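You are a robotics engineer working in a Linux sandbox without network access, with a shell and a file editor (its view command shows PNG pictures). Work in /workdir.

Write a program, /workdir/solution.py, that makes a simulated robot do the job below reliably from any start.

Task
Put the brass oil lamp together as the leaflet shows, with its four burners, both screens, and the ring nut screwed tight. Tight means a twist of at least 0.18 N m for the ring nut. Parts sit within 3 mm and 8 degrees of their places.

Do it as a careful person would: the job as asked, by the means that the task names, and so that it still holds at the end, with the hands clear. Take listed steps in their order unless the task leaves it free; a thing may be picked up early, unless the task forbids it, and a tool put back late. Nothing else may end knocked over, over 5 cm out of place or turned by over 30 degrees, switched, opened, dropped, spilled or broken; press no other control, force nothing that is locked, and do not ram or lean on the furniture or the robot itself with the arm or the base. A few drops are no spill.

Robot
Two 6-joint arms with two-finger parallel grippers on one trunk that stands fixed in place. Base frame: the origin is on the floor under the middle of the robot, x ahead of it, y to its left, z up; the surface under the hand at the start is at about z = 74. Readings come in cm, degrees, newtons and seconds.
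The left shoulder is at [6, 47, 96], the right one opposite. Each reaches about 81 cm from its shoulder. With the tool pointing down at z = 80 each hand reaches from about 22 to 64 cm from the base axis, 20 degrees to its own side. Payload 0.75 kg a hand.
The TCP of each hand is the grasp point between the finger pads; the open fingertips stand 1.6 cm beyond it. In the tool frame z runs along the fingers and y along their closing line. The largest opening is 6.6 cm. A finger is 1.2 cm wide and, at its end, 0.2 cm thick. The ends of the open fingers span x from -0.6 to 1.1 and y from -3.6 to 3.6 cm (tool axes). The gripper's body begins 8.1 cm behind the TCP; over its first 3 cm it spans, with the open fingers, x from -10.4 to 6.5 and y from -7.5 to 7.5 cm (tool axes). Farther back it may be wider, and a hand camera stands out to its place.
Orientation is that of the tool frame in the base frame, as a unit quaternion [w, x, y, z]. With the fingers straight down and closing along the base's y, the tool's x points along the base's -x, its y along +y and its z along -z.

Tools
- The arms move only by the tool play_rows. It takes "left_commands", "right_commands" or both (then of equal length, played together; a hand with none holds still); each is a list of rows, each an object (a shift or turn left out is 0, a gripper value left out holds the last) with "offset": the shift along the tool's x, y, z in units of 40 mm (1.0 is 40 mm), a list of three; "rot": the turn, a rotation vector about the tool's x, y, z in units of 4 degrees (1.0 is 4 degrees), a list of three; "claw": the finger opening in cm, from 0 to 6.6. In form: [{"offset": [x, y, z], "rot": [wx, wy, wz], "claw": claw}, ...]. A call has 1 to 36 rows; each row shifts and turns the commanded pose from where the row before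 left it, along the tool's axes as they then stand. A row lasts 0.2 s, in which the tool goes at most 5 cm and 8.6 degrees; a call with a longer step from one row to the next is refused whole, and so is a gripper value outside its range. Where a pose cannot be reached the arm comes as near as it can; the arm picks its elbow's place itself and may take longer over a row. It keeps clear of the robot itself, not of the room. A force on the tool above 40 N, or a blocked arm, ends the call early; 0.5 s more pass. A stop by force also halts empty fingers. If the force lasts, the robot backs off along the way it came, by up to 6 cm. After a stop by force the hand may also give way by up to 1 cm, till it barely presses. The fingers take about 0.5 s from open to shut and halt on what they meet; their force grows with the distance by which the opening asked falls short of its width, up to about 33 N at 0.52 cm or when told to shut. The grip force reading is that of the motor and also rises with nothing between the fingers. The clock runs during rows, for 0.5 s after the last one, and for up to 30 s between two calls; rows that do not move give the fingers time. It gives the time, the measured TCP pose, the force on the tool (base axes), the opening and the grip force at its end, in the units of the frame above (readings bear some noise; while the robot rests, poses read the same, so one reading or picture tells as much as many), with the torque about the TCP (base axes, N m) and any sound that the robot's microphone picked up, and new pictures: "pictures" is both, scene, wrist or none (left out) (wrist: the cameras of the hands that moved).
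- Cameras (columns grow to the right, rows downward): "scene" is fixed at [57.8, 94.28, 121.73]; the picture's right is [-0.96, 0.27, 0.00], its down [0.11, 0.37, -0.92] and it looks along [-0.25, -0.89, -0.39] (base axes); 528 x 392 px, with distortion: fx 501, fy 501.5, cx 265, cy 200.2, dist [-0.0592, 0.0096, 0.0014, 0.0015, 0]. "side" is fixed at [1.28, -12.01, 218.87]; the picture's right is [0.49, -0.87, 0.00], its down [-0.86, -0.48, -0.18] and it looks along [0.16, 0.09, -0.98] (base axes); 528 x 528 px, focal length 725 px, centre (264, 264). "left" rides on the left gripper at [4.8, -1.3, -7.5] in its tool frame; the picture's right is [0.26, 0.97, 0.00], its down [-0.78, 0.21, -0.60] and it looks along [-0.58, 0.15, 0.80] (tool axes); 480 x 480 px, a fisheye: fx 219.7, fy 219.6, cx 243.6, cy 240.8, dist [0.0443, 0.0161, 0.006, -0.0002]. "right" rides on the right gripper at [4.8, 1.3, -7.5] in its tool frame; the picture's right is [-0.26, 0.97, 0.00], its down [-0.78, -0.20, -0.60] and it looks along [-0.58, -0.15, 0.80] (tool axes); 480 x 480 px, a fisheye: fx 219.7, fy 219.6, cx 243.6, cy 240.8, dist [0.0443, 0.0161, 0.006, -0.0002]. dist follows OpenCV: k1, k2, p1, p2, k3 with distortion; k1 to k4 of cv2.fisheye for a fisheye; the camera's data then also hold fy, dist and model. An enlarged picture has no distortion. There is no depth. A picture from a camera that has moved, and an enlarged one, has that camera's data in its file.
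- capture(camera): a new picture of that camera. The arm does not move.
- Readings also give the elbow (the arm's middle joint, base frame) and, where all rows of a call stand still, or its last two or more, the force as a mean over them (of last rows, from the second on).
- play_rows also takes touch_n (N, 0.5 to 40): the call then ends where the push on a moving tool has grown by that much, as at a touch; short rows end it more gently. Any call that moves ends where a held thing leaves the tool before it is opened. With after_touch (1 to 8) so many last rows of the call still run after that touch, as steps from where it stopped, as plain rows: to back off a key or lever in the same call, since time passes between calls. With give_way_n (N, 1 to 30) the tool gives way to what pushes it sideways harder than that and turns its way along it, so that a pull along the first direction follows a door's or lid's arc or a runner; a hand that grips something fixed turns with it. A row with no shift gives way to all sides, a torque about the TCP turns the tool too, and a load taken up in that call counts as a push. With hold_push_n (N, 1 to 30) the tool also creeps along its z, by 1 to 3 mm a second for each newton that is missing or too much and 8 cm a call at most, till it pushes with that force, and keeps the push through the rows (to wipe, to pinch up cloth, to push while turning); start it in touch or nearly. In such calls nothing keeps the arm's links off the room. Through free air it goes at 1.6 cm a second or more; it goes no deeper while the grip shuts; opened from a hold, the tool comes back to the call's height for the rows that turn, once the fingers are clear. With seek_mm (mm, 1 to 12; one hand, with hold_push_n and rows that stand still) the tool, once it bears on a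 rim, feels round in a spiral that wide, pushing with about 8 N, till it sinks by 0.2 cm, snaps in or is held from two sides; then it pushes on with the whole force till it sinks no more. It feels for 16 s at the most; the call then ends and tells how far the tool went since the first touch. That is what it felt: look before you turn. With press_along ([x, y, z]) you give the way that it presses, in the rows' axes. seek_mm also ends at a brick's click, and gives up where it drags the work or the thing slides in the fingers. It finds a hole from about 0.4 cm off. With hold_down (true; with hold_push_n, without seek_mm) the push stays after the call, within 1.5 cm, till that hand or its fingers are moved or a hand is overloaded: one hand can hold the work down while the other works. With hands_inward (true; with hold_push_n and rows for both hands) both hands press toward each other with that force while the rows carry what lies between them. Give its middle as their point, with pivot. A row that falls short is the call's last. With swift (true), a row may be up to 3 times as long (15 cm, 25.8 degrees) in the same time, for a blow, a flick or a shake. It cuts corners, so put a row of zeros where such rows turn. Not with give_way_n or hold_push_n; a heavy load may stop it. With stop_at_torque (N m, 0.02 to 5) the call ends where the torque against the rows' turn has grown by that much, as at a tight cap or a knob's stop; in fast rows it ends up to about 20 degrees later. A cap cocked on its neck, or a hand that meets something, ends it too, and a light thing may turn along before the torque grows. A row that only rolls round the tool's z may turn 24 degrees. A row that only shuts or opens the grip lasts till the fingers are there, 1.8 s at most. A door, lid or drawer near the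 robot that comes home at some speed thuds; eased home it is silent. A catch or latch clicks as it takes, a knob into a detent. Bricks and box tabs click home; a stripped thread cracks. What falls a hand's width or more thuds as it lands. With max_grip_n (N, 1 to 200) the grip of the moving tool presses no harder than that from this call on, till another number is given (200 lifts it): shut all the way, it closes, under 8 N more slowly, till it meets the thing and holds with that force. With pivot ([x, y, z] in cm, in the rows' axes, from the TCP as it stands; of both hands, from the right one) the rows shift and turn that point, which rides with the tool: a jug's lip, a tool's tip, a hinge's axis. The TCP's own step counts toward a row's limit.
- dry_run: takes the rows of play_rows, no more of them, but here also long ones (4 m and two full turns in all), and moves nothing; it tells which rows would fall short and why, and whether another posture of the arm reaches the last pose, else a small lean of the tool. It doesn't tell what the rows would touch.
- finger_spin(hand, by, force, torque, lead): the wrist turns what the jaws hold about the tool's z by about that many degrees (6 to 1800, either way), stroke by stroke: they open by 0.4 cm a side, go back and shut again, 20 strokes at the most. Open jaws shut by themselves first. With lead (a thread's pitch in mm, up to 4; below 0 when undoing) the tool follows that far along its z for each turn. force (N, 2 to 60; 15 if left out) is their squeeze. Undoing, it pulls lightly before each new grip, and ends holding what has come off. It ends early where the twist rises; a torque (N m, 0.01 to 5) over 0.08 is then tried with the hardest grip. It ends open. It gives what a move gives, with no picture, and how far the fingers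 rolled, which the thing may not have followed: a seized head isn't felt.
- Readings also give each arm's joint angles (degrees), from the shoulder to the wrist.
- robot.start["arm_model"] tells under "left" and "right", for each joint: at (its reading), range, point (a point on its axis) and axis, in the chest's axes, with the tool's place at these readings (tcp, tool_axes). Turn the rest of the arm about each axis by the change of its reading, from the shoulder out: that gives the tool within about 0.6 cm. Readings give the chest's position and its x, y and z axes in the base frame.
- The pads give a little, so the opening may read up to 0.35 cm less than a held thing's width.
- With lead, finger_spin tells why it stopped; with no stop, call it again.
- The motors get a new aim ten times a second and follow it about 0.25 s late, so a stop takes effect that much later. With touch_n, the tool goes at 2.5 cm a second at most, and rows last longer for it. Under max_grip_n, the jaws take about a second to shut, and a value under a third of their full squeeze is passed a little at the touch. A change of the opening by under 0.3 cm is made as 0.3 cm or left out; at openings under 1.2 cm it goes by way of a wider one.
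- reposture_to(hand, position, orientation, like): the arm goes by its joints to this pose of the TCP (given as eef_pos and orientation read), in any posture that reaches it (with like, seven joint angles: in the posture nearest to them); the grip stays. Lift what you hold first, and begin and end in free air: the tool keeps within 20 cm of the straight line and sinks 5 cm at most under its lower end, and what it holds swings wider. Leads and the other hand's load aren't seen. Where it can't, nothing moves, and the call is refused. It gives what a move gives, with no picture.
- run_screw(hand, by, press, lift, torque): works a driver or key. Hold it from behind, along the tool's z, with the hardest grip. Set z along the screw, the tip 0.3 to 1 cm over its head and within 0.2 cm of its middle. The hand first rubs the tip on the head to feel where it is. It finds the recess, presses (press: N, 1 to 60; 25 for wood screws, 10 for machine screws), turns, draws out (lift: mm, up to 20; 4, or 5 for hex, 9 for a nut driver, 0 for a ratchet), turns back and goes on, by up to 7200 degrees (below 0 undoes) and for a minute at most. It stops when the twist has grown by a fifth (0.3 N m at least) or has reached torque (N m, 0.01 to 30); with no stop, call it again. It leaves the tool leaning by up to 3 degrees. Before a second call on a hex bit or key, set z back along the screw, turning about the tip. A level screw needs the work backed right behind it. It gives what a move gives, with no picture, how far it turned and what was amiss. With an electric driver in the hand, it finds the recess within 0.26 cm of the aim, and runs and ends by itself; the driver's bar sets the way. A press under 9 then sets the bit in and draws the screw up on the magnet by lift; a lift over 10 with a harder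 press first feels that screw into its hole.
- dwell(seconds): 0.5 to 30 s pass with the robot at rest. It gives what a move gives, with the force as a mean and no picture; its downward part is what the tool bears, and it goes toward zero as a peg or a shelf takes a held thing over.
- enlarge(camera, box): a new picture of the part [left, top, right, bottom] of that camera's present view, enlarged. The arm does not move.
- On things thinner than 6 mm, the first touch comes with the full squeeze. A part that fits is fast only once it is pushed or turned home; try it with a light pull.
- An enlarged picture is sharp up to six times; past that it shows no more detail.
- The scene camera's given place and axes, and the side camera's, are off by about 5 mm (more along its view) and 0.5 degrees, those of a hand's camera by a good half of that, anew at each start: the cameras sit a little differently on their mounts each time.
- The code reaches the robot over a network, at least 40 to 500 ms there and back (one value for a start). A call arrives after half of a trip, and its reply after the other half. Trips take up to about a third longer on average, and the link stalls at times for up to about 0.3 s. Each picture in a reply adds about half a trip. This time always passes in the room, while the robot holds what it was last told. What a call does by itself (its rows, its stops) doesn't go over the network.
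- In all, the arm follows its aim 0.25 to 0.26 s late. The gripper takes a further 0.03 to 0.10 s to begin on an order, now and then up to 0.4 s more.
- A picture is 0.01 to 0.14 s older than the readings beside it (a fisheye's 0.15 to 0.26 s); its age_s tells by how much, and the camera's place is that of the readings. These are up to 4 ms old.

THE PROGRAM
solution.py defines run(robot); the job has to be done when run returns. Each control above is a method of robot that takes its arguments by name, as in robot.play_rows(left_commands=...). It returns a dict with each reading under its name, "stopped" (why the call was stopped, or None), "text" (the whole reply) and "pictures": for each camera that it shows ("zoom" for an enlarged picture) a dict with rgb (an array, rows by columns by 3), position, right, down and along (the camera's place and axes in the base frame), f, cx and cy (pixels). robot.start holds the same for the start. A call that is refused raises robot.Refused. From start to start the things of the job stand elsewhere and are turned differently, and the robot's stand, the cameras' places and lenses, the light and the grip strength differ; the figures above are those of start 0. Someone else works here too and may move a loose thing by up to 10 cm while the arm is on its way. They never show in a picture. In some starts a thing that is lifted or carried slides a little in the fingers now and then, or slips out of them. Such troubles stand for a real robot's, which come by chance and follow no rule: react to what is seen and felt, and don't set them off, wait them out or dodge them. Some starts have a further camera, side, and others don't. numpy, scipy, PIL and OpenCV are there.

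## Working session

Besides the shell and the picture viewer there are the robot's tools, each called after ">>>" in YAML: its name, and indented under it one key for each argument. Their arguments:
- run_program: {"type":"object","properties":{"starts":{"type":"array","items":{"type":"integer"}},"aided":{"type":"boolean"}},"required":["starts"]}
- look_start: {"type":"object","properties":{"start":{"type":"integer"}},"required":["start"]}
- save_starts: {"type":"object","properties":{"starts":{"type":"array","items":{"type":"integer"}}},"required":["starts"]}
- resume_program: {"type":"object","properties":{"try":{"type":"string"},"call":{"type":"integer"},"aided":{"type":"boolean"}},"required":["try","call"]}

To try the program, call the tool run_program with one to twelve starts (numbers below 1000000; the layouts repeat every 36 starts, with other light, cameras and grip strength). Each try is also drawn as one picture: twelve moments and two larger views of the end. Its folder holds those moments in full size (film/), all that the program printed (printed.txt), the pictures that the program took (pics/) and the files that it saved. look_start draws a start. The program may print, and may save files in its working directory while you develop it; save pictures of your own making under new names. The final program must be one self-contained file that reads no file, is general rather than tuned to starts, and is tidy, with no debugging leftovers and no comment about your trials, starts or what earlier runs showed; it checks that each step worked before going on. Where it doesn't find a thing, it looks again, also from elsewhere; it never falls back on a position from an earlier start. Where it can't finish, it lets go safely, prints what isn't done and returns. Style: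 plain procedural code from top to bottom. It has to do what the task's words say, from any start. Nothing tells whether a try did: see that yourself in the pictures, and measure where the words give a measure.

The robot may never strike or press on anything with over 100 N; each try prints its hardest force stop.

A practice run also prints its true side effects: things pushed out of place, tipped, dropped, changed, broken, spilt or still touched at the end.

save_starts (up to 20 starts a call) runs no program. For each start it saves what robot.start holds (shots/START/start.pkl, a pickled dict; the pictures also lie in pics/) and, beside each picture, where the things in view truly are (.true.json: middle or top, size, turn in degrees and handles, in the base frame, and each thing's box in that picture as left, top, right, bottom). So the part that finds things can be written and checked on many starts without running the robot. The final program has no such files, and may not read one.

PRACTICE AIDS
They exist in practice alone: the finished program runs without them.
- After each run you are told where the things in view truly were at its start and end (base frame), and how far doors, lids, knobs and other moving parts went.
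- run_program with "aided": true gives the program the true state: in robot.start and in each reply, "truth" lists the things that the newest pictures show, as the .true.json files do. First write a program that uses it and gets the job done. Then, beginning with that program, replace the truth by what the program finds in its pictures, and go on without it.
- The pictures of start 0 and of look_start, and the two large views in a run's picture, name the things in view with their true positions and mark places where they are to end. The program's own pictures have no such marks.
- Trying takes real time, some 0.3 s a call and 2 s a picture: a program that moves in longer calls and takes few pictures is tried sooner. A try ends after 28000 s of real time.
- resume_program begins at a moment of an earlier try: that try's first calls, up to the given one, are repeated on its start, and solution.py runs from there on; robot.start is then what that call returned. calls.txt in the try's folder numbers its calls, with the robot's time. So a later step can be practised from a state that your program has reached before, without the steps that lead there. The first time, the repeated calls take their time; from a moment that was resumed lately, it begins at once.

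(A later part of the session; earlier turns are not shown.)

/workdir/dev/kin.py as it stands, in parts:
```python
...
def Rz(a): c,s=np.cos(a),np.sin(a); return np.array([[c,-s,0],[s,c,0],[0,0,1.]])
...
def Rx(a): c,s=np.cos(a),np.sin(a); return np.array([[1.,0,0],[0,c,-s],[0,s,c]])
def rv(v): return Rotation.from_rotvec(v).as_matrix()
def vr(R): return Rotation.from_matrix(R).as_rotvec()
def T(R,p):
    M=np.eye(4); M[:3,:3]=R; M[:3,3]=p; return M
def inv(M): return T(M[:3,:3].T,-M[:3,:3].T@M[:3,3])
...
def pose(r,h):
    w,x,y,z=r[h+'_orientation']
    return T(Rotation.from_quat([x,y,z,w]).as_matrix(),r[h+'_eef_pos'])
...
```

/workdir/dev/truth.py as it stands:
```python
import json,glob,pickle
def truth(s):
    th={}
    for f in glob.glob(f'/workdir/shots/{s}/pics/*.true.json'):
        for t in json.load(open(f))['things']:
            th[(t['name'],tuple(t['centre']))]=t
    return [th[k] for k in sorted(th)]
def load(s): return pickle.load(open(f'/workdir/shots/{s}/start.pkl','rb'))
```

View /workdir/dev/g.png

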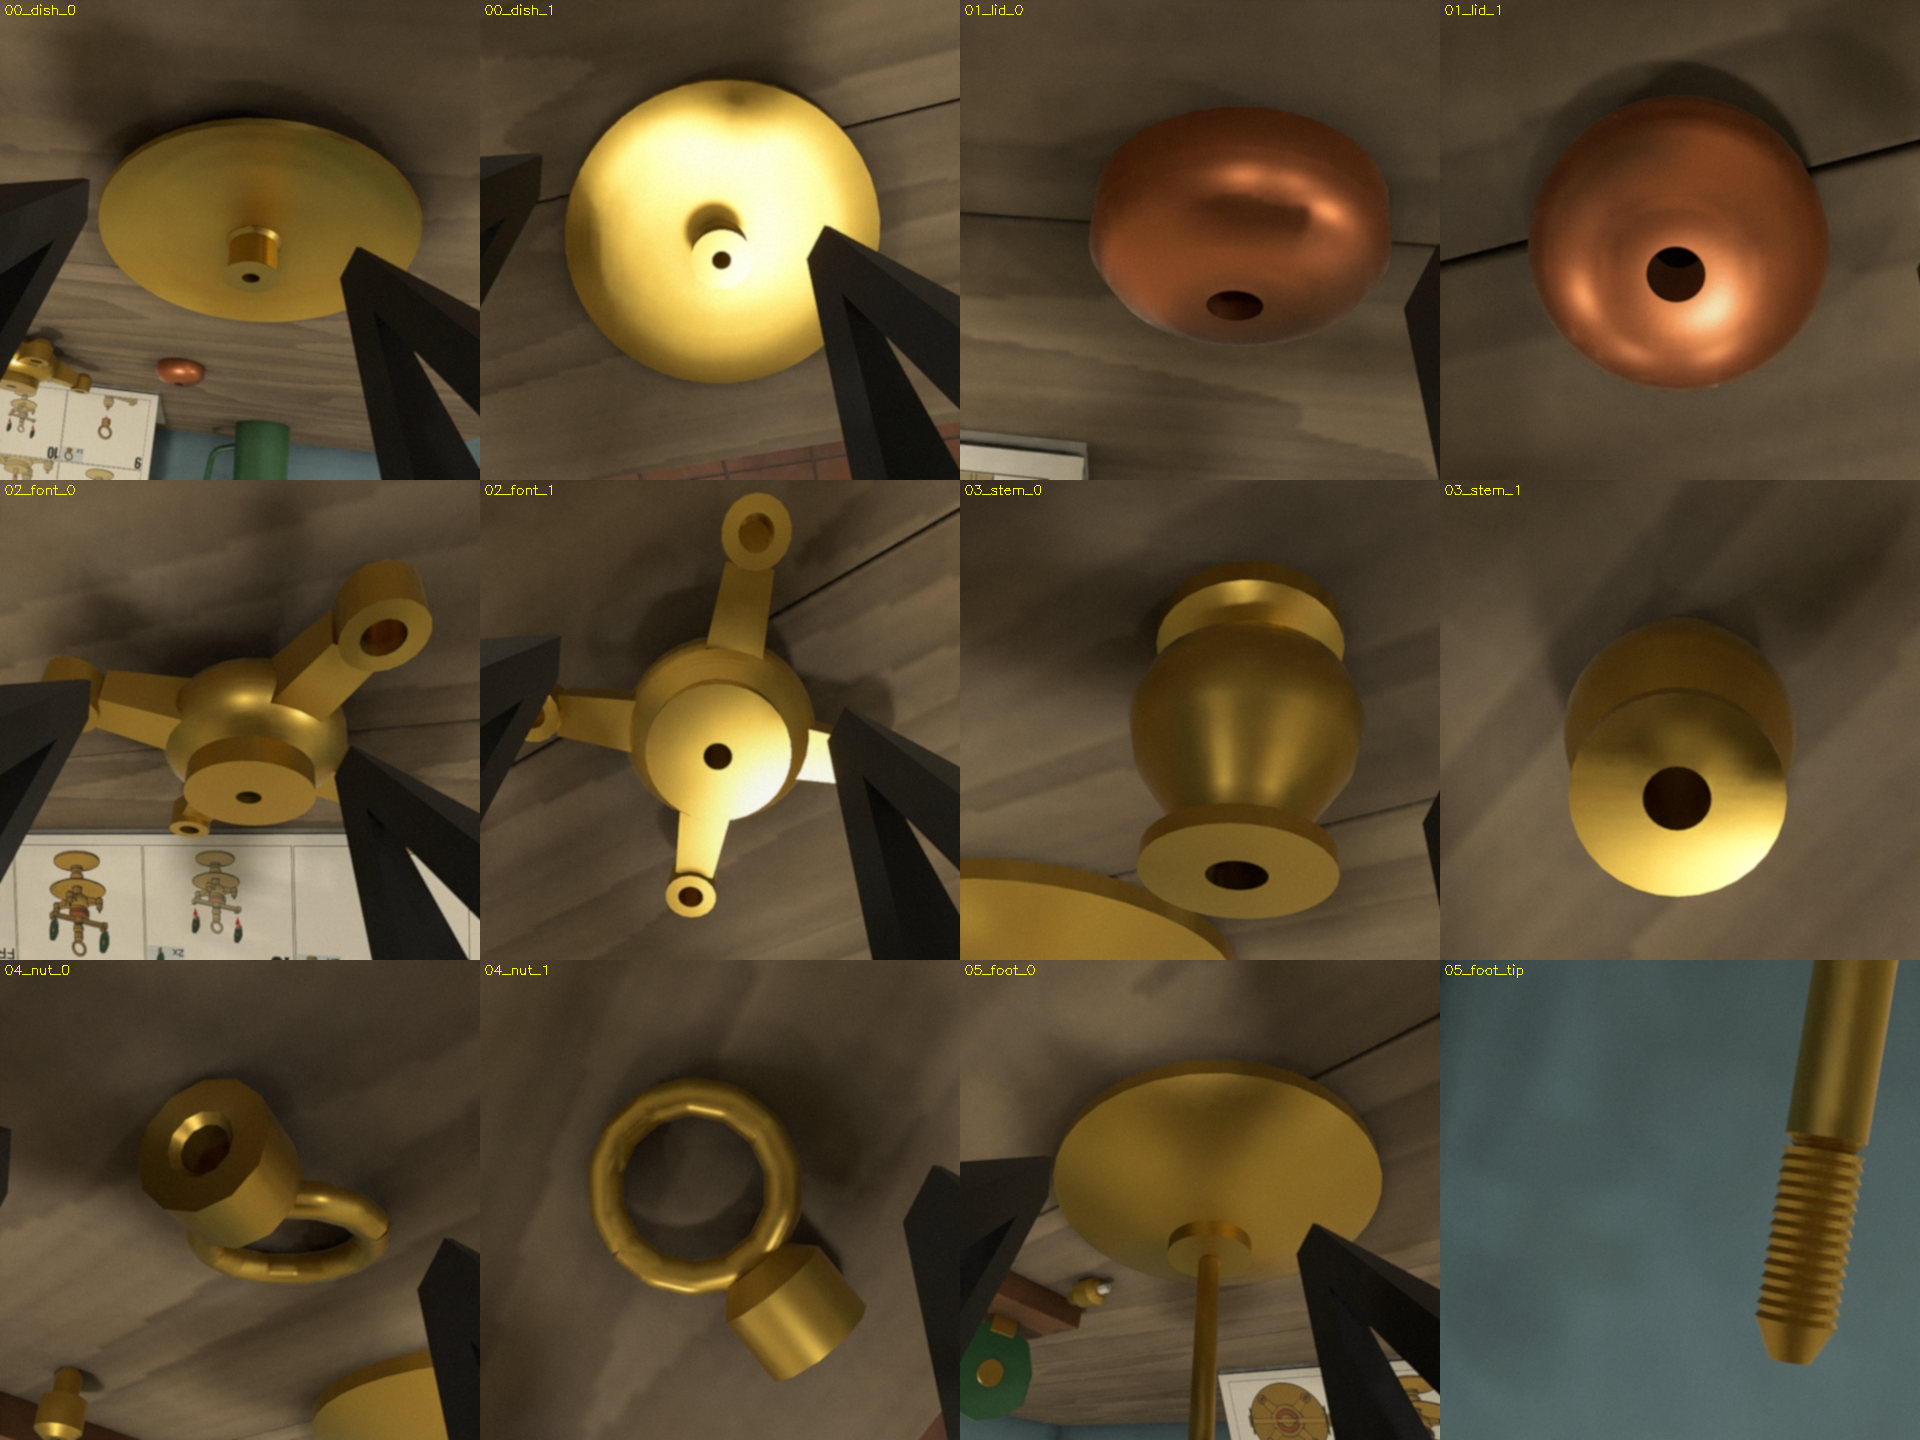

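View /workdir/dev/g2.png

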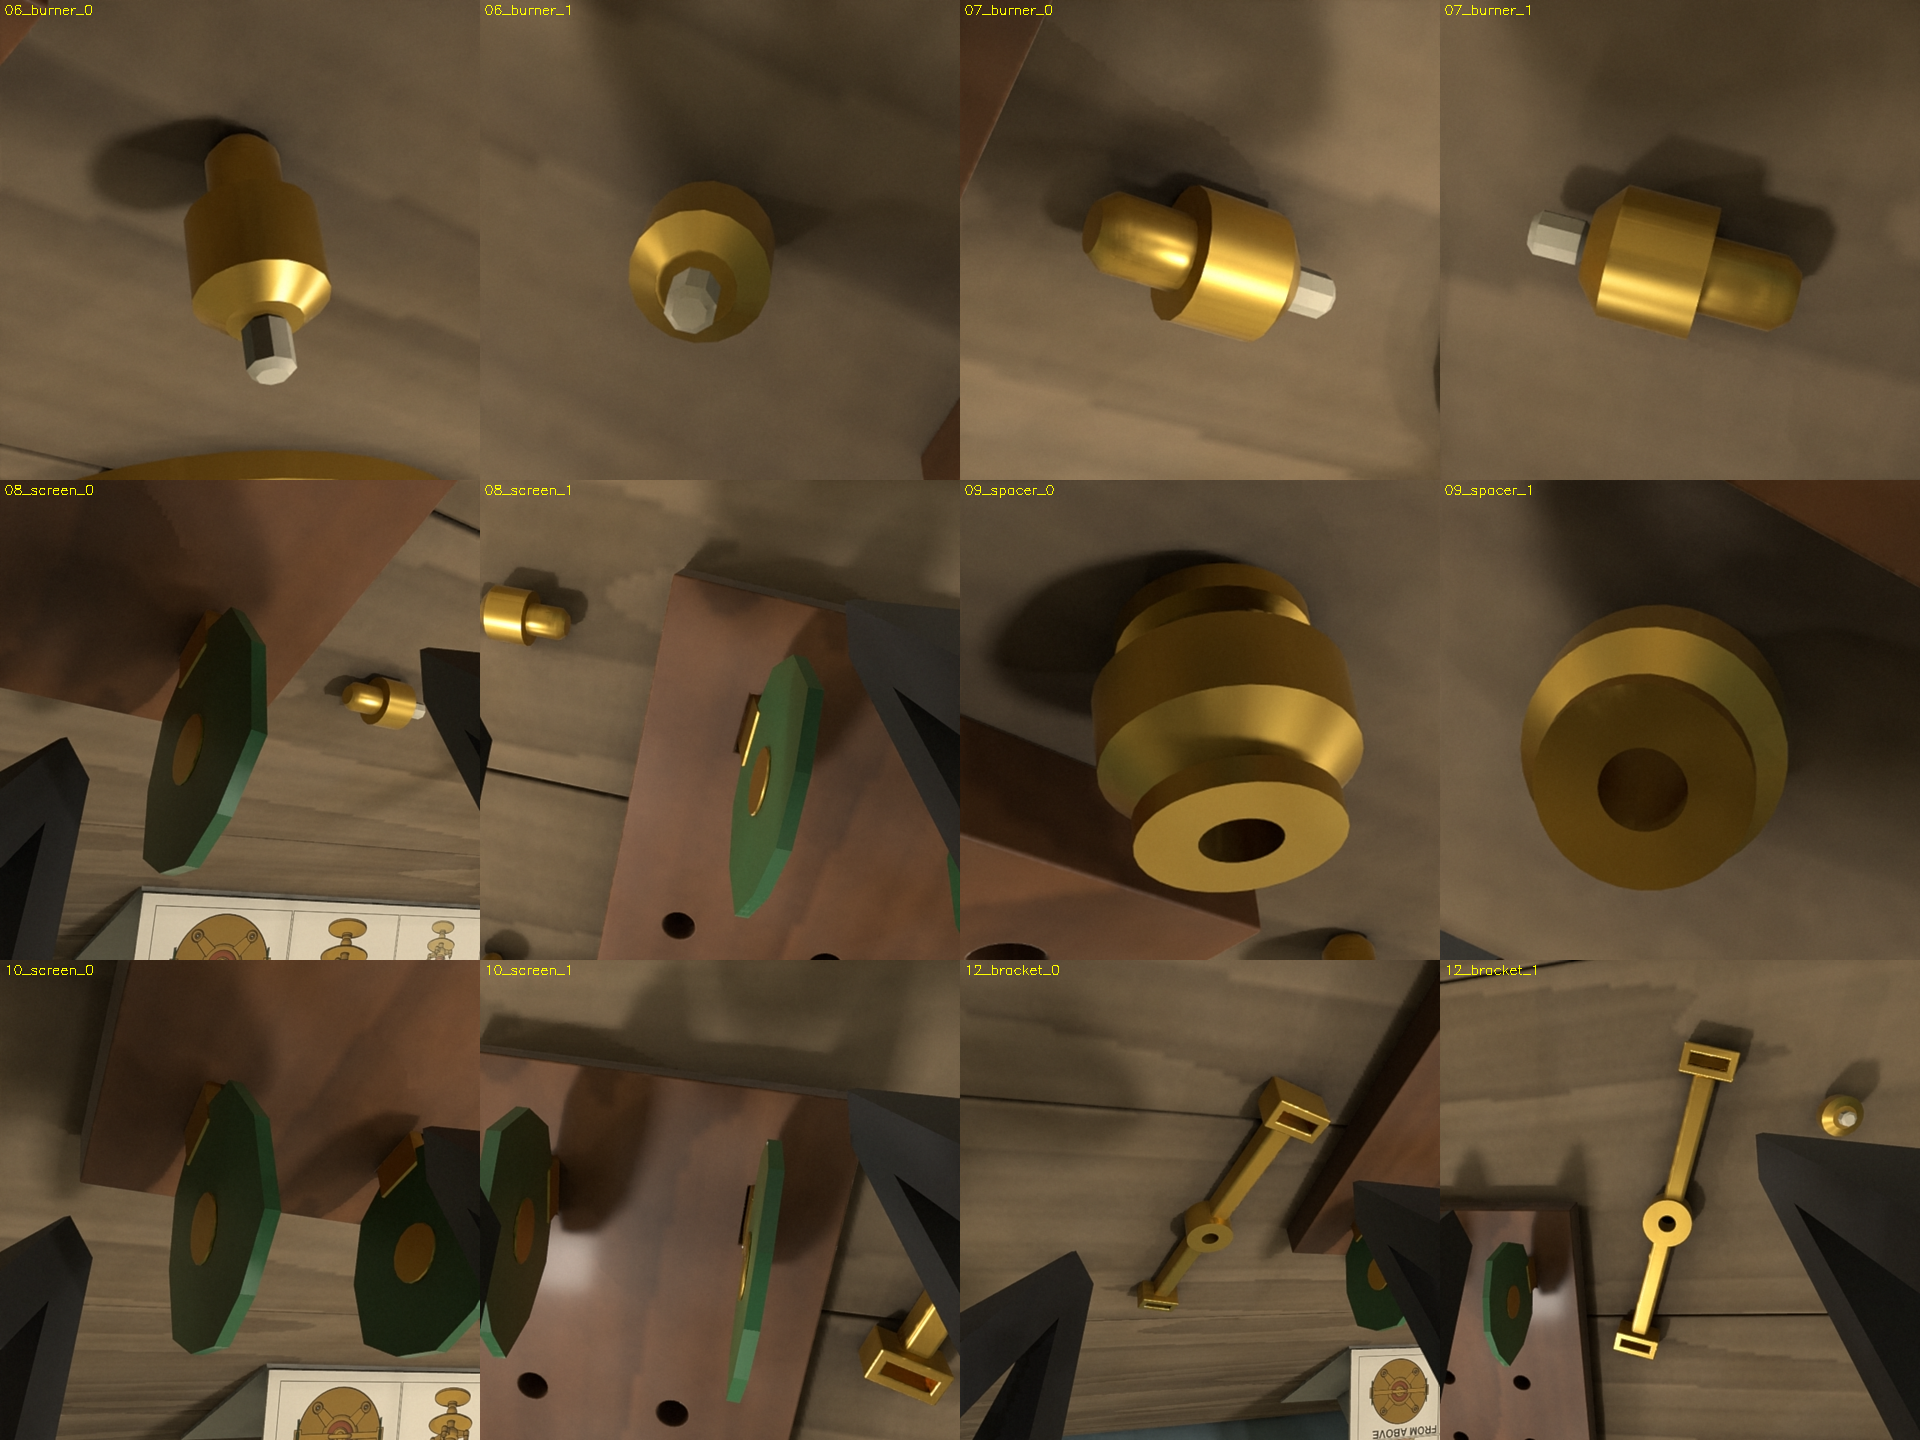

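```bash
cd /workdir; cat > dev/vis0.py <<'E'
import sys; sys.path.insert(0,'/workdir/dev')
from kin import *
def lathe(profile,n=32,at=(0,0,0)):
    a=np.arange(n)*2*np.pi/n
    return np.array([np.c_[r*np.cos(a),r*np.sin(a),np.full(n,z)] for r,z in profile])+at
def box_rings(profile,at=(0,0,0)):
    return np.array([[(a,b,z),(-a,b,z),(-a,-b,z),(a,-b,z)] for a,b,z in profile],float)+at
def mesh(*solids):
    V,F,E,A=[],[],[],[]
    for rings in solids:
        k,n=rings.shape[:2]; v0,f0=len(V),len(F)
        V+=list(rings.reshape(-1,3))
        for i in range(k-1):
            for j in range(n):
                a,b=v0+i*n+j,v0+i*n+(j+1)%n
                F.append((a,b,b+n,a+n))
                E.append((a,a+n)); A.append((f0+i*n+j,f0+i*n+(j-1)%n))
                if i: E.append((a,b)); A.append((f0+i*n+j,f0+(i-1)*n+j))
    V,F,E,A=map(np.array,(V,F,E,A))
    N=np.cross(V[F[:,2]]-V[F[:,0]],V[F[:,3]]-V[F[:,1]]); N/=np.linalg.norm(N,axis=1,keepdims=True)+1e-12
    return dict(V=V,F=F,E=E,A=A,N=N,C=V[F].mean(1),sharp=(N[A[:,0]]*N[A[:,1]]).sum(1)<0.7)
def hidden(m,eye,P,gap=0.12):
    front=((eye-m['C'])*m['N']).sum(1)>0
    Q=(m['V']-eye)[m['F'][front]]
    if not len(Q) or not len(P): return np.zeros(len(P),bool)
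    D=P-eye; L=np.linalg.norm(D,axis=1); D=(D/L[:,None]).T
    side=np.cross(np.roll(Q,-1,1),Q)
    inside=((side.reshape(-1,3)@D).reshape(len(Q),4,-1)>=-1e-9).all(1)
    f,p=np.nonzero(inside); N=m['N'][front][f]
    t=(N*Q[f,0]).sum(1)/np.minimum((N*D.T[p]).sum(1),-1e-9)
    out=np.zeros(len(P),bool); out[p[(t<L[p]-gap)&(t>0)]]=True
    return out
def campose(p): 
    R=np.c_[p['right'],p['down'],p['along']]; u,_,v=np.linalg.svd(R); return T(u@v,p['position'])
def pix(p,X):
    x,y,z=X.T
    if p.get('model')=='fisheye':
        r=np.hypot(x,y)+1e-12; t=np.arctan2(r,z); k=p['dist']
        s=t*(1+k[0]*t**2+k[1]*t**4+k[2]*t**6+k[3]*t**8)/r; a,b=x*s,y*s
    else:
        z=np.maximum(z,1e-3); a,b=x/z,y/z
        if p.get('model')=='radial':
            k=p['dist']; r2=a*a+b*b; s=1+k[0]*r2+k[1]*r2*r2
            a,b=a*s+2*k[2]*a*b+k[3]*(r2+2*a*a),b*s+k[2]*(r2+2*b*b)+2*k[3]*a*b
    return np.c_[p['cx']-.5+p['f']*a,p['cy']-.5+p.get('fy',p['f'])*b]
def app(M,X): return X@M[:3,:3].T+M[:3,3]
def contour(m,M,p,count=400):
    eye=inv(M)[:3,3]; front=((eye-m['C'])*m['N']).sum(1)>0
    fa,fb=front[m['A'][:,0]],front[m['A'][:,1]]
    sel=np.nonzero((fa!=fb)|(fa&fb&m['sharp']))[0]; E=m['E'][sel]
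    U=pix(p,app(M,m['V'])); L=np.minimum(np.linalg.norm(U[E[:,1]]-U[E[:,0]],axis=1),600); cum=np.r_[0,np.cumsum(L)]
    s=np.arange(1,cum[-1],max(3,cum[-1]/count)); i=np.searchsorted(cum,s)-1; t=((s-cum[i])/L[i])[:,None]
    a,b=m['V'][E[i,0]],m['V'][E[i,1]]; X=a+(b-a)*t
    u=pix(p,app(M,X)); d=pix(p,app(M,X+(b-a)*1e-3))-u; n=np.c_[d[:,1],-d[:,0]]; n/=np.linalg.norm(n,axis=1,keepdims=True)+1e-12
    o=m['N'][m['A'][sel[i]]].sum(1); n*=np.sign(((pix(p,app(M,X+o*1e-3))-u)*n).sum(1))[:,None]
    H,W=p['rgb'].shape[:2]
    ok=~hidden(m,eye,X)&(u[:,0]>3)&(u[:,0]<W-4)&(u[:,1]>3)&(u[:,1]<H-4)
    w=np.cross(X-eye,b-a); w/=np.linalg.norm(w,axis=1,keepdims=True)+1e-12; w*=np.sign((w*o).sum(1))[:,None]
    outer=(fa!=fb)[sel[i]]&~hidden(m,eye,X+w*np.linalg.norm(X-eye,axis=1,keepdims=True)*3/p['f'],-99)
    return dict(X=X[ok],u=u[ok],n=n[ok],outer=outer[ok],ia=E[i,0][ok],ib=E[i,1][ok],t=t[ok])
def sig(x): return 1/(1+np.exp(-np.clip(x,-30,30)))
def features(p):
    if 'lab' not in p:
        im=cv2.GaussianBlur(p['rgb'].astype(np.float32),(0,0),0.8); R,G,B=im[...,0],im[...,1],im[...,2]
        yel=np.log((R+G)/2+8)-np.log(B+8); red=np.log(R+8)-np.log(G+8)
        p['lab']=im
        p['brass']=np.maximum(sig((yel-.8)/.08)*sig((.5-red)/.05),sig((G-190)/10)*sig((R-225)/8))
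        p['copper']=sig((red-.45)/.05)
        p['green']=sig((-red-.2)/.05)
    return p
def strengths(p,c,L,mat):
    features(p); s=np.arange(-L-3,L+4,dtype=np.float32)
    x=(c['u'][:,:1]+c['n'][:,:1]*s).astype(np.float32); y=(c['u'][:,1:]+c['n'][:,1:]*s).astype(np.float32)
    I=cv2.remap(p['lab'],x,y,cv2.INTER_LINEAR,borderMode=cv2.BORDER_REPLICATE); m=cv2.remap(p[mat],x,y,cv2.INTER_LINEAR,borderMode=cv2.BORDER_REPLICATE)
    d=I[:,4:-2]-I[:,2:-4]
    g=np.sqrt((d.mean(2))**2+3*((d[...,0]+d[...,1])/2-d[...,2])**2+3*(d[...,0]-d[...,1])**2)
    mi,mo=m[:,:-6],m[:,6:]
    pk=(g[:,1:-1]>=g[:,:-2])&(g[:,1:-1]>g[:,2:])
    off=.5*(g[:,:-2]-g[:,2:])/np.minimum(g[:,:-2]-2*g[:,1:-1]+g[:,2:],-1e-6)
    w=np.where(c['outer'][:,None],(.15+.85*mi)*(1-.7*mo),.5*(.15+.85*np.maximum(mi,mo)))*g**2/(g**2+12**2)
    return s[4:-4]+np.clip(off,-.5,.5),w[:,1:-1]*pk
def match(p,c,sigma,mat):
    s,w=strengths(p,c,int(3*sigma+3),mat); k=w*np.exp(-.5*(s/sigma)**2); tot=k.sum(1)
    return (k*s).sum(1)/(tot+1e-9),tot/(tot+.15)
def twist(x): return T(rv(x[3:]),x[:3])
def jac(p,M,c):
    Y=app(M,c['X']); g=np.stack([((pix(p,Y+e*1e-3)-c['u'])*c['n']).sum(1)*1e3 for e in np.eye(3)],1)
    return g,Y
def shift_search(p,c,mat,R=100):
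    features(p); m=cv2.GaussianBlur(p[mat],(0,0),2.5); gx,gy=cv2.Sobel(m,-1,1,0),cv2.Sobel(m,-1,0,1)
    gx,gy=[cv2.copyMakeBorder(a,R,R,R,R,0) for a in (gx,gy)]; S=0
    for u,n in zip(c['u'][c['outer']].round().astype(int),c['n'][c['outer']]):
        S=S-(gx[u[1]:u[1]+2*R+1:2,u[0]:u[0]+2*R+1:2]*n[0]+gy[u[1]:u[1]+2*R+1:2,u[0]:u[0]+2*R+1:2]*n[1])
    i,j=np.unravel_index(S.argmax(),S.shape); return np.array([2*j-R,2*i-R])
def fit1(p,m,M,mat,sigmas=(12,9,7,5,4,3,2,2,1.5,1.5),search=100):
    M=M.copy(); ctr=(m['V'].max(0)+m['V'].min(0))/2
    if search:
        d=shift_search(p,contour(m,M,p),mat,search); z=app(M,ctr)[2]; a=app(M,ctr); b=a+np.r_[d*z/p['f'],0]
        M=T(rv(np.cross(a,b)/np.linalg.norm(a)/np.linalg.norm(b)),[0,0,0])@M
    for sg in sigmas:
        for it in range(2):
            c=contour(m,M,p); r,w=match(p,c,sg,mat); g,Y=jac(p,M,c); o=app(M,ctr)
            J=np.c_[g,np.cross(Y-o,g)]; Hh=J.T@(J*w[:,None])+np.diag([1,1,1,300,300,300])*sg**2*3
            x=np.linalg.solve(Hh,J.T@(w*r)); M=T(rv(x[3:]),o+x[:3]-rv(x[3:])@o)@M
    return M,c,r,w
def draw(p,cs,sc=1):
    im=cv2.resize(p['rgb'][...,::-1],None,fx=sc,fy=sc,interpolation=cv2.INTER_CUBIC)
    for c in cs:
        for u,o in zip(c['u'],c['outer']): cv2.circle(im,tuple(np.round((u*sc+(sc-1)/2)*16).astype(int)),12,(255,0,255) if o else (255,255,0),-1,cv2.LINE_AA,4)
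    return im
def grid(ims,n,out):
    H=max(i.shape[0] for i in ims); W=max(i.shape[1] for i in ims)
    ims=[cv2.copyMakeBorder(i,0,H-i.shape[0],0,W-i.shape[1],0) for i in ims]
    while len(ims)%n: ims.append(ims[0]*0)
    cv2.imwrite(out,np.vstack([np.hstack(ims[i:i+n]) for i in range(0,len(ims),n)]))
E
cat > dev/models0.py <<'E'
from vis0 import *
P0={
'stem':dict(r0=1.5,z0=.3,r1=1.1,z1=.65,r2=1.55,z2=1.2,r3=1.8,z3=1.9,r4=1.68,z4=2.7,r5=1.05,z5=3.9,r6=1.5,z6=4.2,H=4.5,h=.45),
'spacer':dict(r0=1.1,z0=.3,r1=.9,z1=.5,r2=1.4,z2=.95,z3=1.75,r4=.9,z4=2.25,r5=1.1,z5=2.4,H=2.7,h=.45),
'lid':dict(r0=2.4,z0=.5,r1=2.2,z1=1.0,r2=1.6,z2=1.5,r3=.8,z3=1.75,H=1.8,h=.45),
'burner':dict(r0=.3,r1=.47,z1=.2,z2=1.1,R=.8,z3=2.2,r4=.4,z4=2.6,w=.27,H=3.2),
'foot':dict(R=6.05,z0=.4,z1=1.3,c=1.6,z2=1.8,r=.4,z3=20.65,t=.22,H=21.1),
'dish':dict(R=7.6,z0=1.0,z1=1.2,z2=.5,c=1.4,H=2.4,h=.45),
'font':dict(r0=1.6,r1=2.5,z1=.7,r2=2.9,z2=1.7,r3=2.65,z3=2.7,c=2.0,z4=3.4,H=4.2,h=.45,S=6.3,so=.9,si=.5,s0=1.7,s1=3.1,a0=.85,a1=.65,b0=1.2,b1=1.8,t0=2.7,t1=2.9),
'bracket':dict(c=1.2,H=1.5,h=.45,S=7.5,a=.6,b=1.15,e=1.4,sa=.27,sb=.87,w=.45,z0=.2,z1=1.1),
'nut':dict(R=1.2,z1=1.6,r2=.6,z2=2.1,cs=.55,Z=3.9,RR=1.88,t=.32),
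}
def build(n,q):
    g=type('o',(),q)
    if n=='stem': return mesh(lathe([(g.h,1),(g.h,0),(g.r0,0),(g.r0,g.z0),(g.r1,g.z1),(g.r2,g.z2),(g.r3,g.z3),(g.r4,g.z4),(g.r5,g.z5),(g.r6,g.z6),(g.r6,g.H),(g.h,g.H),(g.h,1)]))
    if n=='spacer': return mesh(lathe([(g.h,1),(g.h,0),(g.r0,0),(g.r0,g.z0),(g.r1,g.z1),(g.r2,g.z2),(g.r2,g.z3),(g.r4,g.z4),(g.r5,g.z5),(g.r5,g.H),(g.h,g.H),(g.h,1)]))
    if n=='lid': return mesh(lathe([(g.h,1),(g.h,0),(g.r0,0),(g.r0,g.z0),(g.r1,g.z1),(g.r2,g.z2),(g.r3,g.z3),(g.h,g.H),(g.h,1)]))
    if n=='burner': return mesh(lathe([(0,0),(g.r0,0),(g.r1,g.z1),(g.r1,g.z2),(g.R,g.z2),(g.R,g.z3),(g.r4,g.z4),(g.w,g.z4),(g.w,g.H-.08),(g.w-.08,g.H),(0,g.H)],24))
    if n=='foot': return mesh(lathe([(0,0),(g.R,0),(g.R,g.z0),(g.c,g.z1),(g.c,g.z2),(g.r,g.z2),(g.r,g.z3),(g.t,g.H),(0,g.H)],48))
    if n=='dish': return mesh(lathe([(g.h,1),(g.h,0),(2,0),(g.R,g.z0),(g.R,g.z1),(g.c,g.z2),(g.c,g.H),(g.h,g.H),(g.h,1)],48))
    if n=='font':
        S=[lathe([(g.h,1),(g.h,0),(g.r0,0),(g.r1,g.z1),(g.r2,g.z2),(g.r3,g.z3),(g.c,g.z4),(g.c,g.H),(g.h,g.H),(g.h,1)])]
        cup=lathe([(0,g.s0),(g.so,g.s0),(g.so,g.s1),(g.si,g.s1),(g.si,g.s1-1.1),(0,g.s1-1.1)],20,(g.S,0,0))
        arm=np.array([[(x,a,b),(x,a,t),(x,-a,t),(x,-a,b)] for x,a,b,t in((2.4,g.a0,g.b0,g.t0),(g.S-.75,g.a1,g.b1,g.t1))])
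        for k in range(4): S+=[cup@Rz(k*np.pi/2+np.pi/4).T,arm@Rz(k*np.pi/2+np.pi/4).T]
        return mesh(*S)
    if n=='bracket':
        S=[lathe([(g.h,1),(g.h,0),(g.c,0),(g.c,g.H),(g.h,g.H),(g.h,1)])]
        end=box_rings([(0,0,0),(g.a,g.b,0),(g.a,g.b,g.e),(g.sa,g.sb,g.e),(g.sa,g.sb,.2),(0,0,.2)],(g.S,0,0))
        arm=np.array([[(x,g.w,g.z0),(x,g.w,g.z1),(x,-g.w,g.z1),(x,-g.w,g.z0)] for x in(1.1,g.S-g.a)])
        for k in range(2): S+=[end@Rz(k*np.pi).T,arm@Rz(k*np.pi).T]
        return mesh(*S)
    if n=='nut':
        a=np.arange(13)*np.pi/6
        ring=lathe([(g.RR+g.t*np.cos(b),g.t*np.sin(b)) for b in a],28)@Rx(np.pi/2).T+[0,0,g.Z]
        return mesh(lathe([(0,1),(.38,1),(.38,.2),(g.cs,0),(g.R,0),(g.R,g.z1),(g.r2,g.z2),(0,g.z2)],12),ring)
def truepose(n,t):
    H={'nut':6.1}.get(n) or P0[n]['H']
    R=Rz(np.radians(t['yaw'])); c=np.array(t['centre'],float)
    if t['tilt']==0: return T(R,[c[0],c[1],74.])
    return None
E
cat > dev/f1.py <<'E'
from models0 import *
LOG,PICS=pickle.load(open('/workdir/runs/007_start5/log.pkl','rb'))
tr=LOG[0][2]['truth']
order=[t for t in sorted(tr,key=lambda t:-t['centre'][1]) if t['name'] not in('leaflet','burner holder')]
ims=[]; res=[]
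for p in PICS:
    k,n=p['name'].split('_')[:2]; t=order[int(k)]
    if n not in P0: continue
    m=build(n,P0[n]); C=campose(p); O=truepose(n,t); mat='copper' if n=='lid' else 'brass'
    if O is None:
        best=None
        for yaw in range(0,360,30):
            R=Rz(np.radians(yaw))@Rx(np.radians(t['tilt'])); H=6.1 if n=='nut' else 3.2
            O=T(R,np.array(t['centre'])-R[:,2]*H/2); M,c,r,w=fit1(p,m,inv(C)@O,mat)
            if best is None or w.mean()>best[0]: best=(w.mean(),O)
        O=best[1]
    M,c,r,w=fit1(p,m,inv(C)@O,mat,search=200 if 'tip' in p['name'] else 100)
    Tm=pose(p['read'],p['cam']); E=C@M
    print(p['name'],p['cam'],'q %.2f'%w.mean(),'dpos',np.round(E[:3,3]-O[:3,3],2),'axis err tool',np.round(np.degrees(Tm[:3,:3].T@np.cross(E[:3,2],O[:3,2])),1))
    res.append((n,p,M)); ims.append(draw(p,[c]))
pickle.dump(res,open('/workdir/dev/res1.pkl','wb'))
grid(ims[:12],4,'/workdir/dev/g.png'); grid(ims[12:],4,'/workdir/dev/g2.png')
E
cd dev; time python3 f1.py
```

```text
00_dish_0 left q 0.60 dpos [-0.16  0.83 -0.23] axis err tool [-1.5  0.3  0.7]
00_dish_1 left q 0.71 dpos [ 0.02 -0.5  -0.02] axis err tool [ 1.8 -0.9  0.6]
01_lid_0 left q 0.56 dpos [-0.14  0.6   0.11] axis err tool [-1.7  1.3  0.8]
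01_lid_1 left q 0.64 dpos [ 0.09 -0.03  0.6 ] axis err tool [3.  2.1 0.6]
02_font_0 left q 0.37 dpos [-0.04  0.58  0.21] axis err tool [ 0.4 -0.3 -0.2]
02_font_1 left q 0.33 dpos [-0.06 -0.26  0.21] axis err tool [ 3.5 -2.   1.1]
03_stem_0 left q 0.52 dpos [0.21 0.63 0.01] axis err tool [-2.1 -1.6  1. ]
03_stem_1 left q 0.53 dpos [-0.09  0.08 -0.36] axis err tool [ 0.7 -2.7  0.4]
04_nut_0 left q 0.61 dpos [0.06 0.01 0.16] axis err tool [ 5.8 -3.   9.9]
04_nut_1 left q 0.56 dpos [-0.43 -0.46 -0.02] axis err tool [-5.6  2.  11.6]
05_foot_0 left q 0.57 dpos [-0.1   0.86  0.55] axis err tool [-2.2  0.3  1. ]
05_foot_tip left q 0.17 dpos [1.48 1.9  0.07] axis err tool [ 2.4 -0.7 -3.3]
06_burner_0 right q 0.65 dpos [-0.07  0.14  0.03] axis err tool [-0.4  0.1  0.2]
06_burner_1 right q 0.76 dpos [-0.17 -0.03  0.06] axis err tool [1.  0.2 0.2]
07_burner_0 right q 0.67 dpos [0.04 0.08 0.01] axis err tool [ 0.1 -0.3  0.9]
07_burner_1 right q 0.68 dpos [-0.22  0.   -0.04] axis err tool [1.  0.6 0.6]
09_spacer_0 right q 0.61 dpos [-0.26  0.14  0.14] axis err tool [-0.2 -0.   0.1]
09_spacer_1 right q 0.68 dpos [-0.22  0.06  0.12] axis err tool [ 0.8 -0.   0.2]
11_burner_0 right q 0.67 dpos [-0.09  0.1   0.04] axis err tool [-0.2  0.2  0.1]
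11_burner_1 right q 0.75 dpos [-0.19 -0.    0.06] axis err tool [0.7 0.3 0.2]
12_bracket_0 right q 0.76 dpos [-0.07  0.04  0.06] axis err tool [-1.  -1.1  0.5]
12_bracket_1 right q 0.77 dpos [-0.2  -0.24  0.08] axis err tool [1.5 0.6 0.3]
13_burner_0 right q 0.64 dpos [-0.01  0.12  0.01] axis err tool [-0.5  0.   0.2]
13_burner_1 right q 0.72 dpos [-0.21  0.1  -0.  ] axis err tool [1.1 0.2 0.3]
real	0m12.487s
user	0m19.451s
sys	0m1.470s
```

View /workdir/dev/g.png

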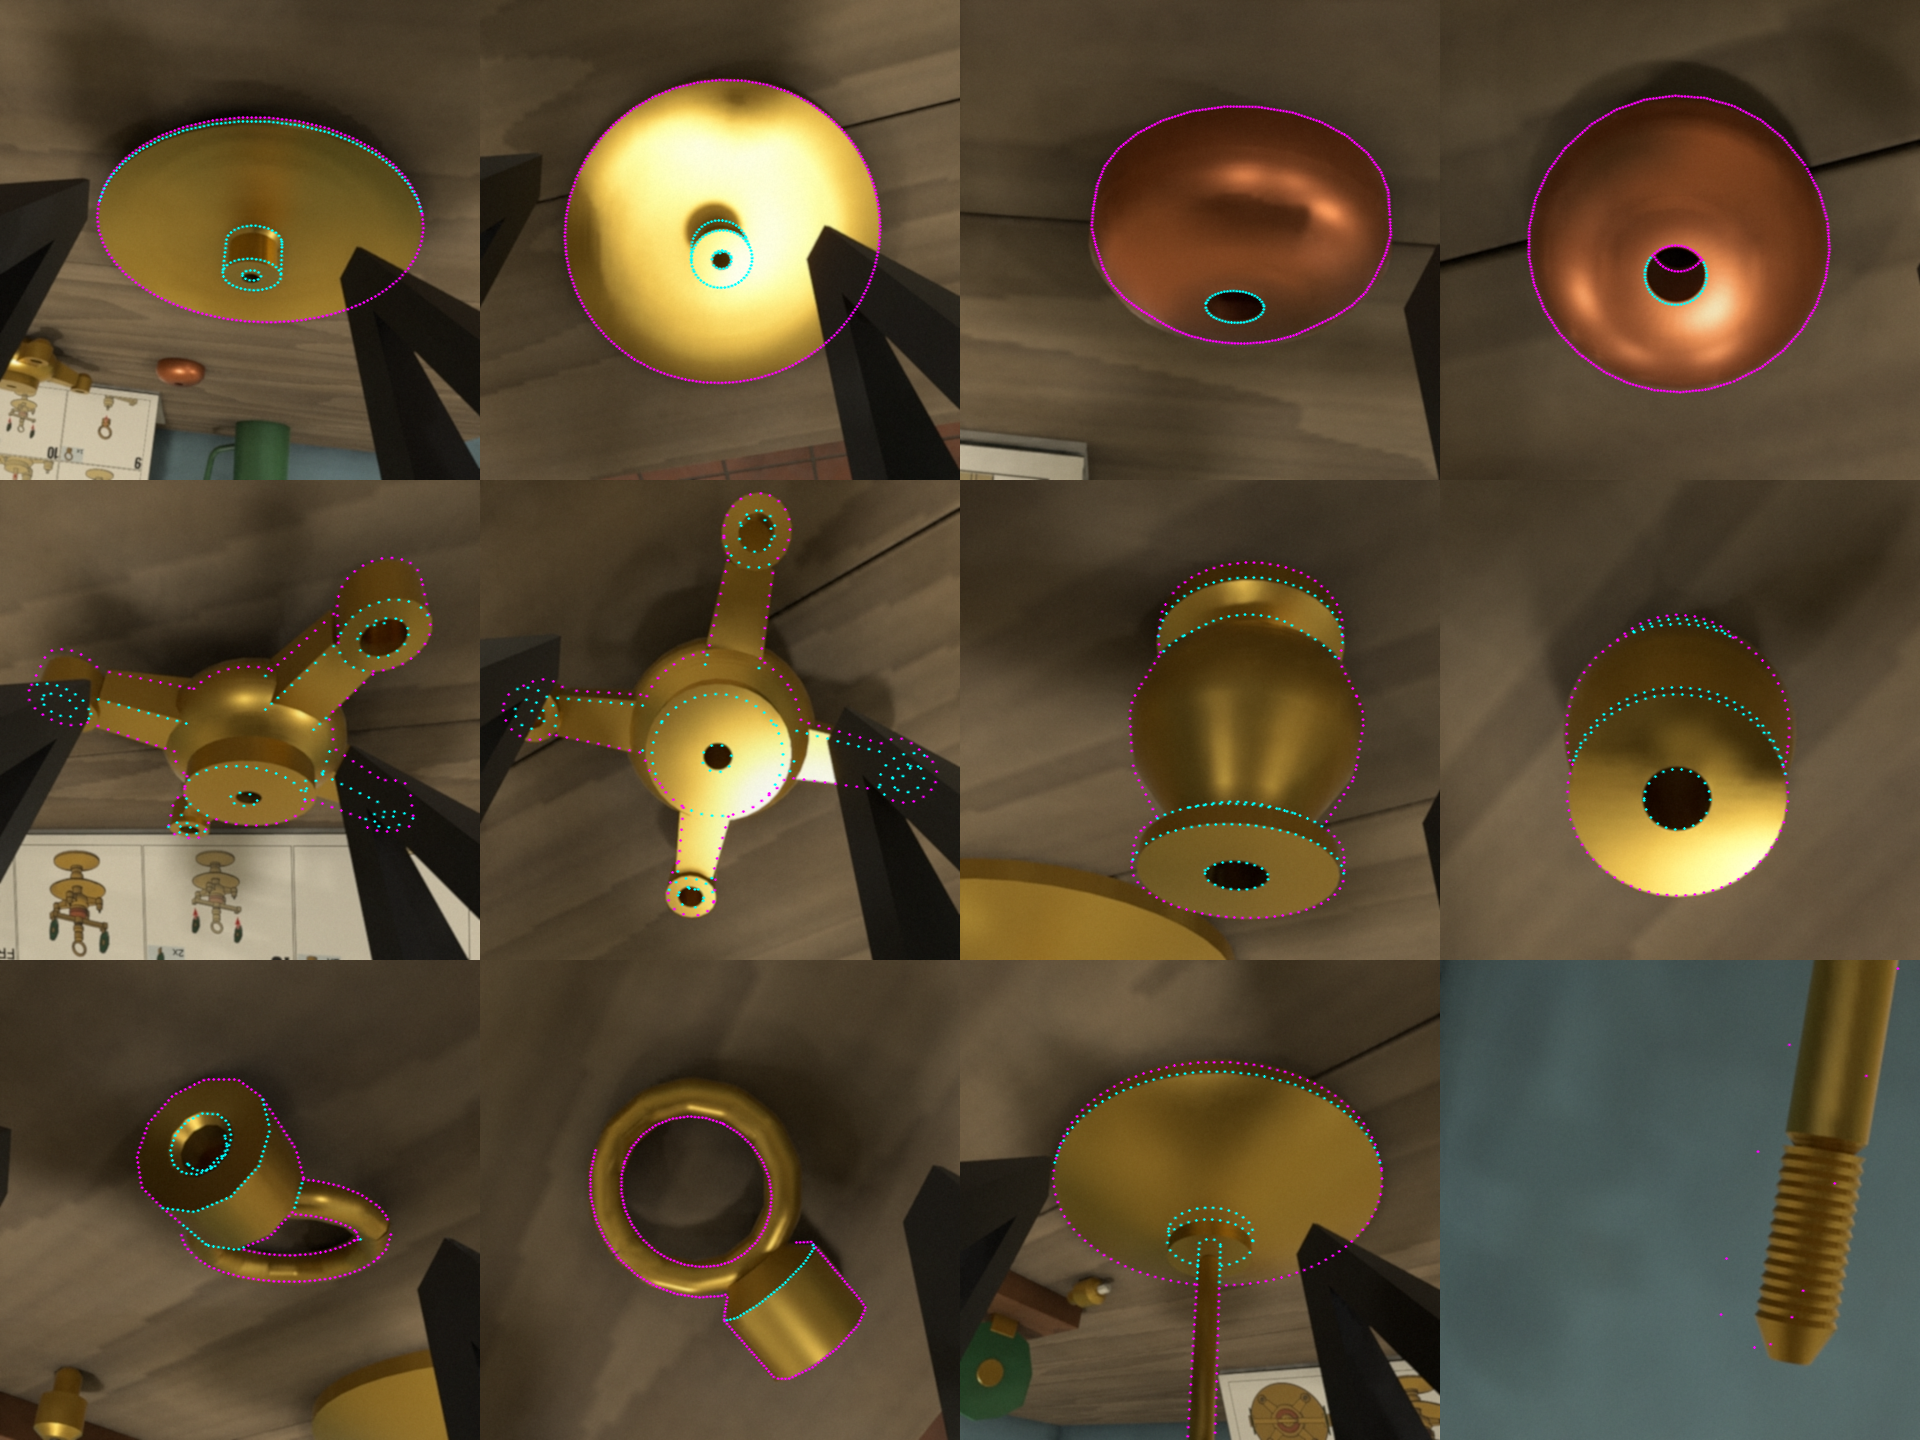

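```bash
cd /workdir/dev; python3 - <<'E'
s=open('vis0.py').read()
s=s.replace("if i: E.append((a,b)); A.append((f0+i*n+j,f0+(i-1)*n+j))","if i or np.allclose(rings[0],rings[-1]): E.append((a,b)); A.append((f0+i*n+j,f0+(i-1)%(k-1)*n+j))")
old=s[s.index("    U=pix(p,app(M,m['V'])); L="):s.index("    a,b=m['V'][E[i,0]]")]
new='''    U=pix(p,app(M,m['V'])); L=np.minimum(np.linalg.norm(U[E[:,1]]-U[E[:,0]],axis=1),4000); cum=np.r_[0,np.cumsum(L)]
    s=np.arange(1,cum[-1],3.); i=np.searchsorted(cum,s)-1; t=((s-cum[i])/L[i])[:,None]
    u=pix(p,app(M,m['V'][E[i,0]]*(1-t)+m['V'][E[i,1]]*t)); H,W=p['rgb'].shape[:2]
    k=np.nonzero((u[:,0]>3)&(u[:,0]<W-4)&(u[:,1]>3)&(u[:,1]<H-4))[0]; k=k[::1+len(k)//count]; i,t=i[k],t[k]
'''
s=s.replace(old,new).replace("count=400","count=700")
open('vis0.py','w').write(s)
E
cat > f2.py <<'E'
from models0 import *
from truth import truth
import json,glob
res=pickle.load(open('res1.pkl','rb'))
views={n:[] for n in P0}
for n,p,M in res:
    if 'tip' in p['name']: continue
    views[n].append([p,M,None])
# fixed-camera enlargements of start 1
T1=truth(1); key={'lamp_foot':'foot','baluster_stem':'stem','drip_dish':'dish','oil_font':'font','copper_lid':'lid','screen_bracket':'bracket','ball_spacer':'spacer','ring_nut':'nut','wick_burner':'burner'}
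L=open('/workdir/runs/005_start1/printed.txt').read().split('\n')[1:23]
for i,l in enumerate(L):
    name=l.split()[0]; base,cam=name.rsplit('_',1)
    if base not in key: continue
    n=key[base]; p=json.load(open('/workdir/runs/005_start1/pics/%03d_zoom.json'%(i+1))); p={k:np.array(v) if isinstance(v,list) else v for k,v in p.items()}
    p['rgb']=cv2.imread('/workdir/runs/005_start1/%s.png'%name)[...,::-1].copy(); p['name']=name
    t=[t for t in T1 if t['name']==base.replace('_',' ')][0]; C=campose(p); m=build(n,P0[n]); mat='copper' if n=='lid' else 'brass'
    best=None
    for yaw in ([0] if n not in('font','bracket','nut') else [0,90] if n=='bracket' else [0,45] if n=='font' else range(0,360,15)):
        R=Rz(np.radians(t['yaw']+yaw))@Rx(np.radians(t['tilt'])); H=6.1 if n=='nut' else P0[n]['H']
        O=T(R,np.array(t['centre'])-R[:,2]*H/2)
        if n!='nut': O[2,3]=74
        M0=inv(C)@O
        d=shift_search(p,contour(m,M0,p),mat,60); M=M0.copy(); M[:2,3]+=d*M[2,3]/p['f']
        q=match(p,contour(m,M,p),3,mat)[1].mean()
        if best is None or q>best[0]: best=(q,M,yaw)
    print(name,best[0],best[2],t['yaw']); views[n].append([p,best[1],best[1].copy()])
FIX={'stem':['H'],'spacer':[],'lid':['r0'],'burner':['R'],'foot':['H'],'dish':['R'],'font':['H'],'bracket':[],'nut':['R']}
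out={}
for n,vs in views.items():
    q=dict(P0[n]); keys=list(q); mat='copper' if n=='lid' else 'brass'; K=len(keys); q0=np.array(list(q.values()))
    for sg in (7,7,6,6,5,5,4,4,3,3,2.5,2,2,2,1.5,1.5,1.5,1.2,1.2):
        m=build(n,q); dV=[(build(n,{**q,k:q[k]+1e-3})['V']-m['V'])*1e3 for k in keys]
        N=K+6*len(vs); Hh=np.zeros((N,N)); b=np.zeros(N); cs=[]
        pw=np.array([3000 if k in FIX[n] else 20. for k in keys]); Hh[:K,:K]+=np.diag(pw); b[:K]+=pw*(q0-np.array(list(q.values())))
        for i,(p,M,M0) in enumerate(vs):
            c=contour(m,M,p); r,w=match(p,c,sg,mat); g,Y=jac(p,M,c); cs.append(c); w=w/sg**2*.3
            J=np.zeros((len(r),N)); J[:,K+6*i:K+6*i+6]=np.c_[g,np.cross(Y-M[:3,3],g)]
            for j in range(K): J[:,j]=(((dV[j][c['ia']]*(1-c['t'])+dV[j][c['ib']]*c['t'])@M[:3,:3].T)*g).sum(1)
            Hh+=J.T@(J*w[:,None]); b+=J.T@(w*r); sl=slice(K+6*i,K+6*i+6); Hh[sl,sl]+=np.diag([1,1,1,100,100,100])
            if M0 is not None:
                W=np.array([0,0,10]+[1e4 if n!='nut' else 10]*3); Hh[sl,sl]+=np.diag(W); b[sl]+=W*np.r_[M0[:3,3]-M[:3,3],vr(M0[:3,:3]@M[:3,:3].T)]
        x=np.linalg.solve(Hh,b)
        for j,k in enumerate(keys): q[k]+=x[j]
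        for i,v in enumerate(vs): y=x[K+6*i:K+6*i+6]; v[1]=T(rv(y[3:])@v[1][:3,:3],v[1][:3,3]+y[:3])
    out[n]={k:round(float(v),3) for k,v in q.items()}; print(n,out[n])
    grid([draw(v[0],[c]) for v,c in list(zip(vs,cs))[-4:]],4,'fit_%s.png'%n)
pickle.dump(out,open('P1.pkl','wb'))
E
time python3 f2.py; python3 -c "
from vis0 import *
grid([cv2.imread('fit_%s.png'%n) for n in ('font','foot','bracket')],1,'g.png')
grid([cv2.imread('fit_%s.png'%n) for n in ('nut','dish','stem')],1,'g2.png')"
```

```text
lamp_foot_scene 0.6803961 0 -7.0
lamp_foot_side 0.6023976 0 -7.0
baluster_stem_scene 0.76266444 0 -141.0
baluster_stem_side 0.71765643 0 -141.0
drip_dish_scene 0.77428484 0 84.0
drip_dish_side 0.7263845 0 84.0
oil_font_scene 0.69383794 0 41.0
oil_font_side 0.6474908 0 41.0
wick_burner_scene 0.7385642 0 -160.0
wick_burner_side 0.7889329 0 -160.0
copper_lid_scene 0.76547027 0 -86.0
copper_lid_side 0.80233 0 -86.0
screen_bracket_scene 0.7308587 0 -116.0
screen_bracket_side 0.7962366 0 -116.0
ball_spacer_scene 0.7634586 0 151.0
ball_spacer_side 0.81044066 0 151.0
ring_nut_scene 0.7304407 0 142.0
ring_nut_side 0.7213123 0 142.0
stem {'r0': 1.497, 'z0': 0.387, 'r1': 1.053, 'z1': 0.752, 'r2': 1.584, 'z2': 1.292, 'r3': 1.783, 'z3': 1.84, 'r4': 1.645, 'z4': 2.598, 'r5': 0.831, 'z5': 3.841, 'r6': 1.391, 'z6': 4.202, 'H': 4.503, 'h': 0.436}
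spacer {'r0': 1.089, 'z0': 0.287, 'r1': 0.852, 'z1': 0.606, 'r2': 1.393, 'z2': 0.899, 'z3': 1.808, 'r4': 0.968, 'z4': 2.16, 'r5': 1.098, 'z5': 2.409, 'H': 2.703, 'h': 0.443}
lid {'r0': 2.405, 'z0': 0.8, 'r1': 2.198, 'z1': 1.138, 'r2': 1.564, 'z2': 1.563, 'r3': 0.8, 'z3': 1.75, 'H': 1.79, 'h': 0.439}
burner {'r0': 0.295, 'r1': 0.455, 'z1': 0.201, 'z2': 1.092, 'R': 0.792, 'z3': 2.191, 'r4': 0.321, 'z4': 2.574, 'w': 0.271, 'H': 3.179}
foot {'R': 6.196, 'z0': 0.565, 'z1': 1.959, 'c': 1.591, 'z2': 1.967, 'r': 0.38, 'z3': 20.644, 't': 0.189, 'H': 21.101}
dish {'R': 7.58, 'z0': 0.889, 'z1': 0.895, 'z2': 0.772, 'c': 1.404, 'H': 2.356, 'h': 0.426}
font {'r0': 1.6, 'r1': 2.793, 'z1': 0.664, 'r2': 3.311, 'z2': 2.047, 'r3': 2.878, 'z3': 2.921, 'c': 2.206, 'z4': 3.302, 'H': 4.201, 'h': 0.442, 'S': 6.21, 'so': 0.95, 'si': 0.492, 's0': 1.777, 's1': 3.097, 'a0': 0.946, 'a1': 0.7, 'b0': 0.768, 'b1': 1.61, 't0': 2.676, 't1': 2.806}
bracket {'c': 1.201, 'H': 1.469, 'h': 0.439, 'S': 7.502, 'a': 0.584, 'b': 1.181, 'e': 1.414, 'sa': 0.262, 'sb': 0.865, 'w': 0.448, 'z0': 0.052, 'z1': 0.985}
nut {'R': 1.192, 'z1': 1.506, 'r2': 0.584, 'z2': 2.08, 'cs': 0.586, 'Z': 3.906, 'RR': 1.767, 't': 0.345}
real	0m18.199s
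user	0m32.662s
sys	0m0.618s
```

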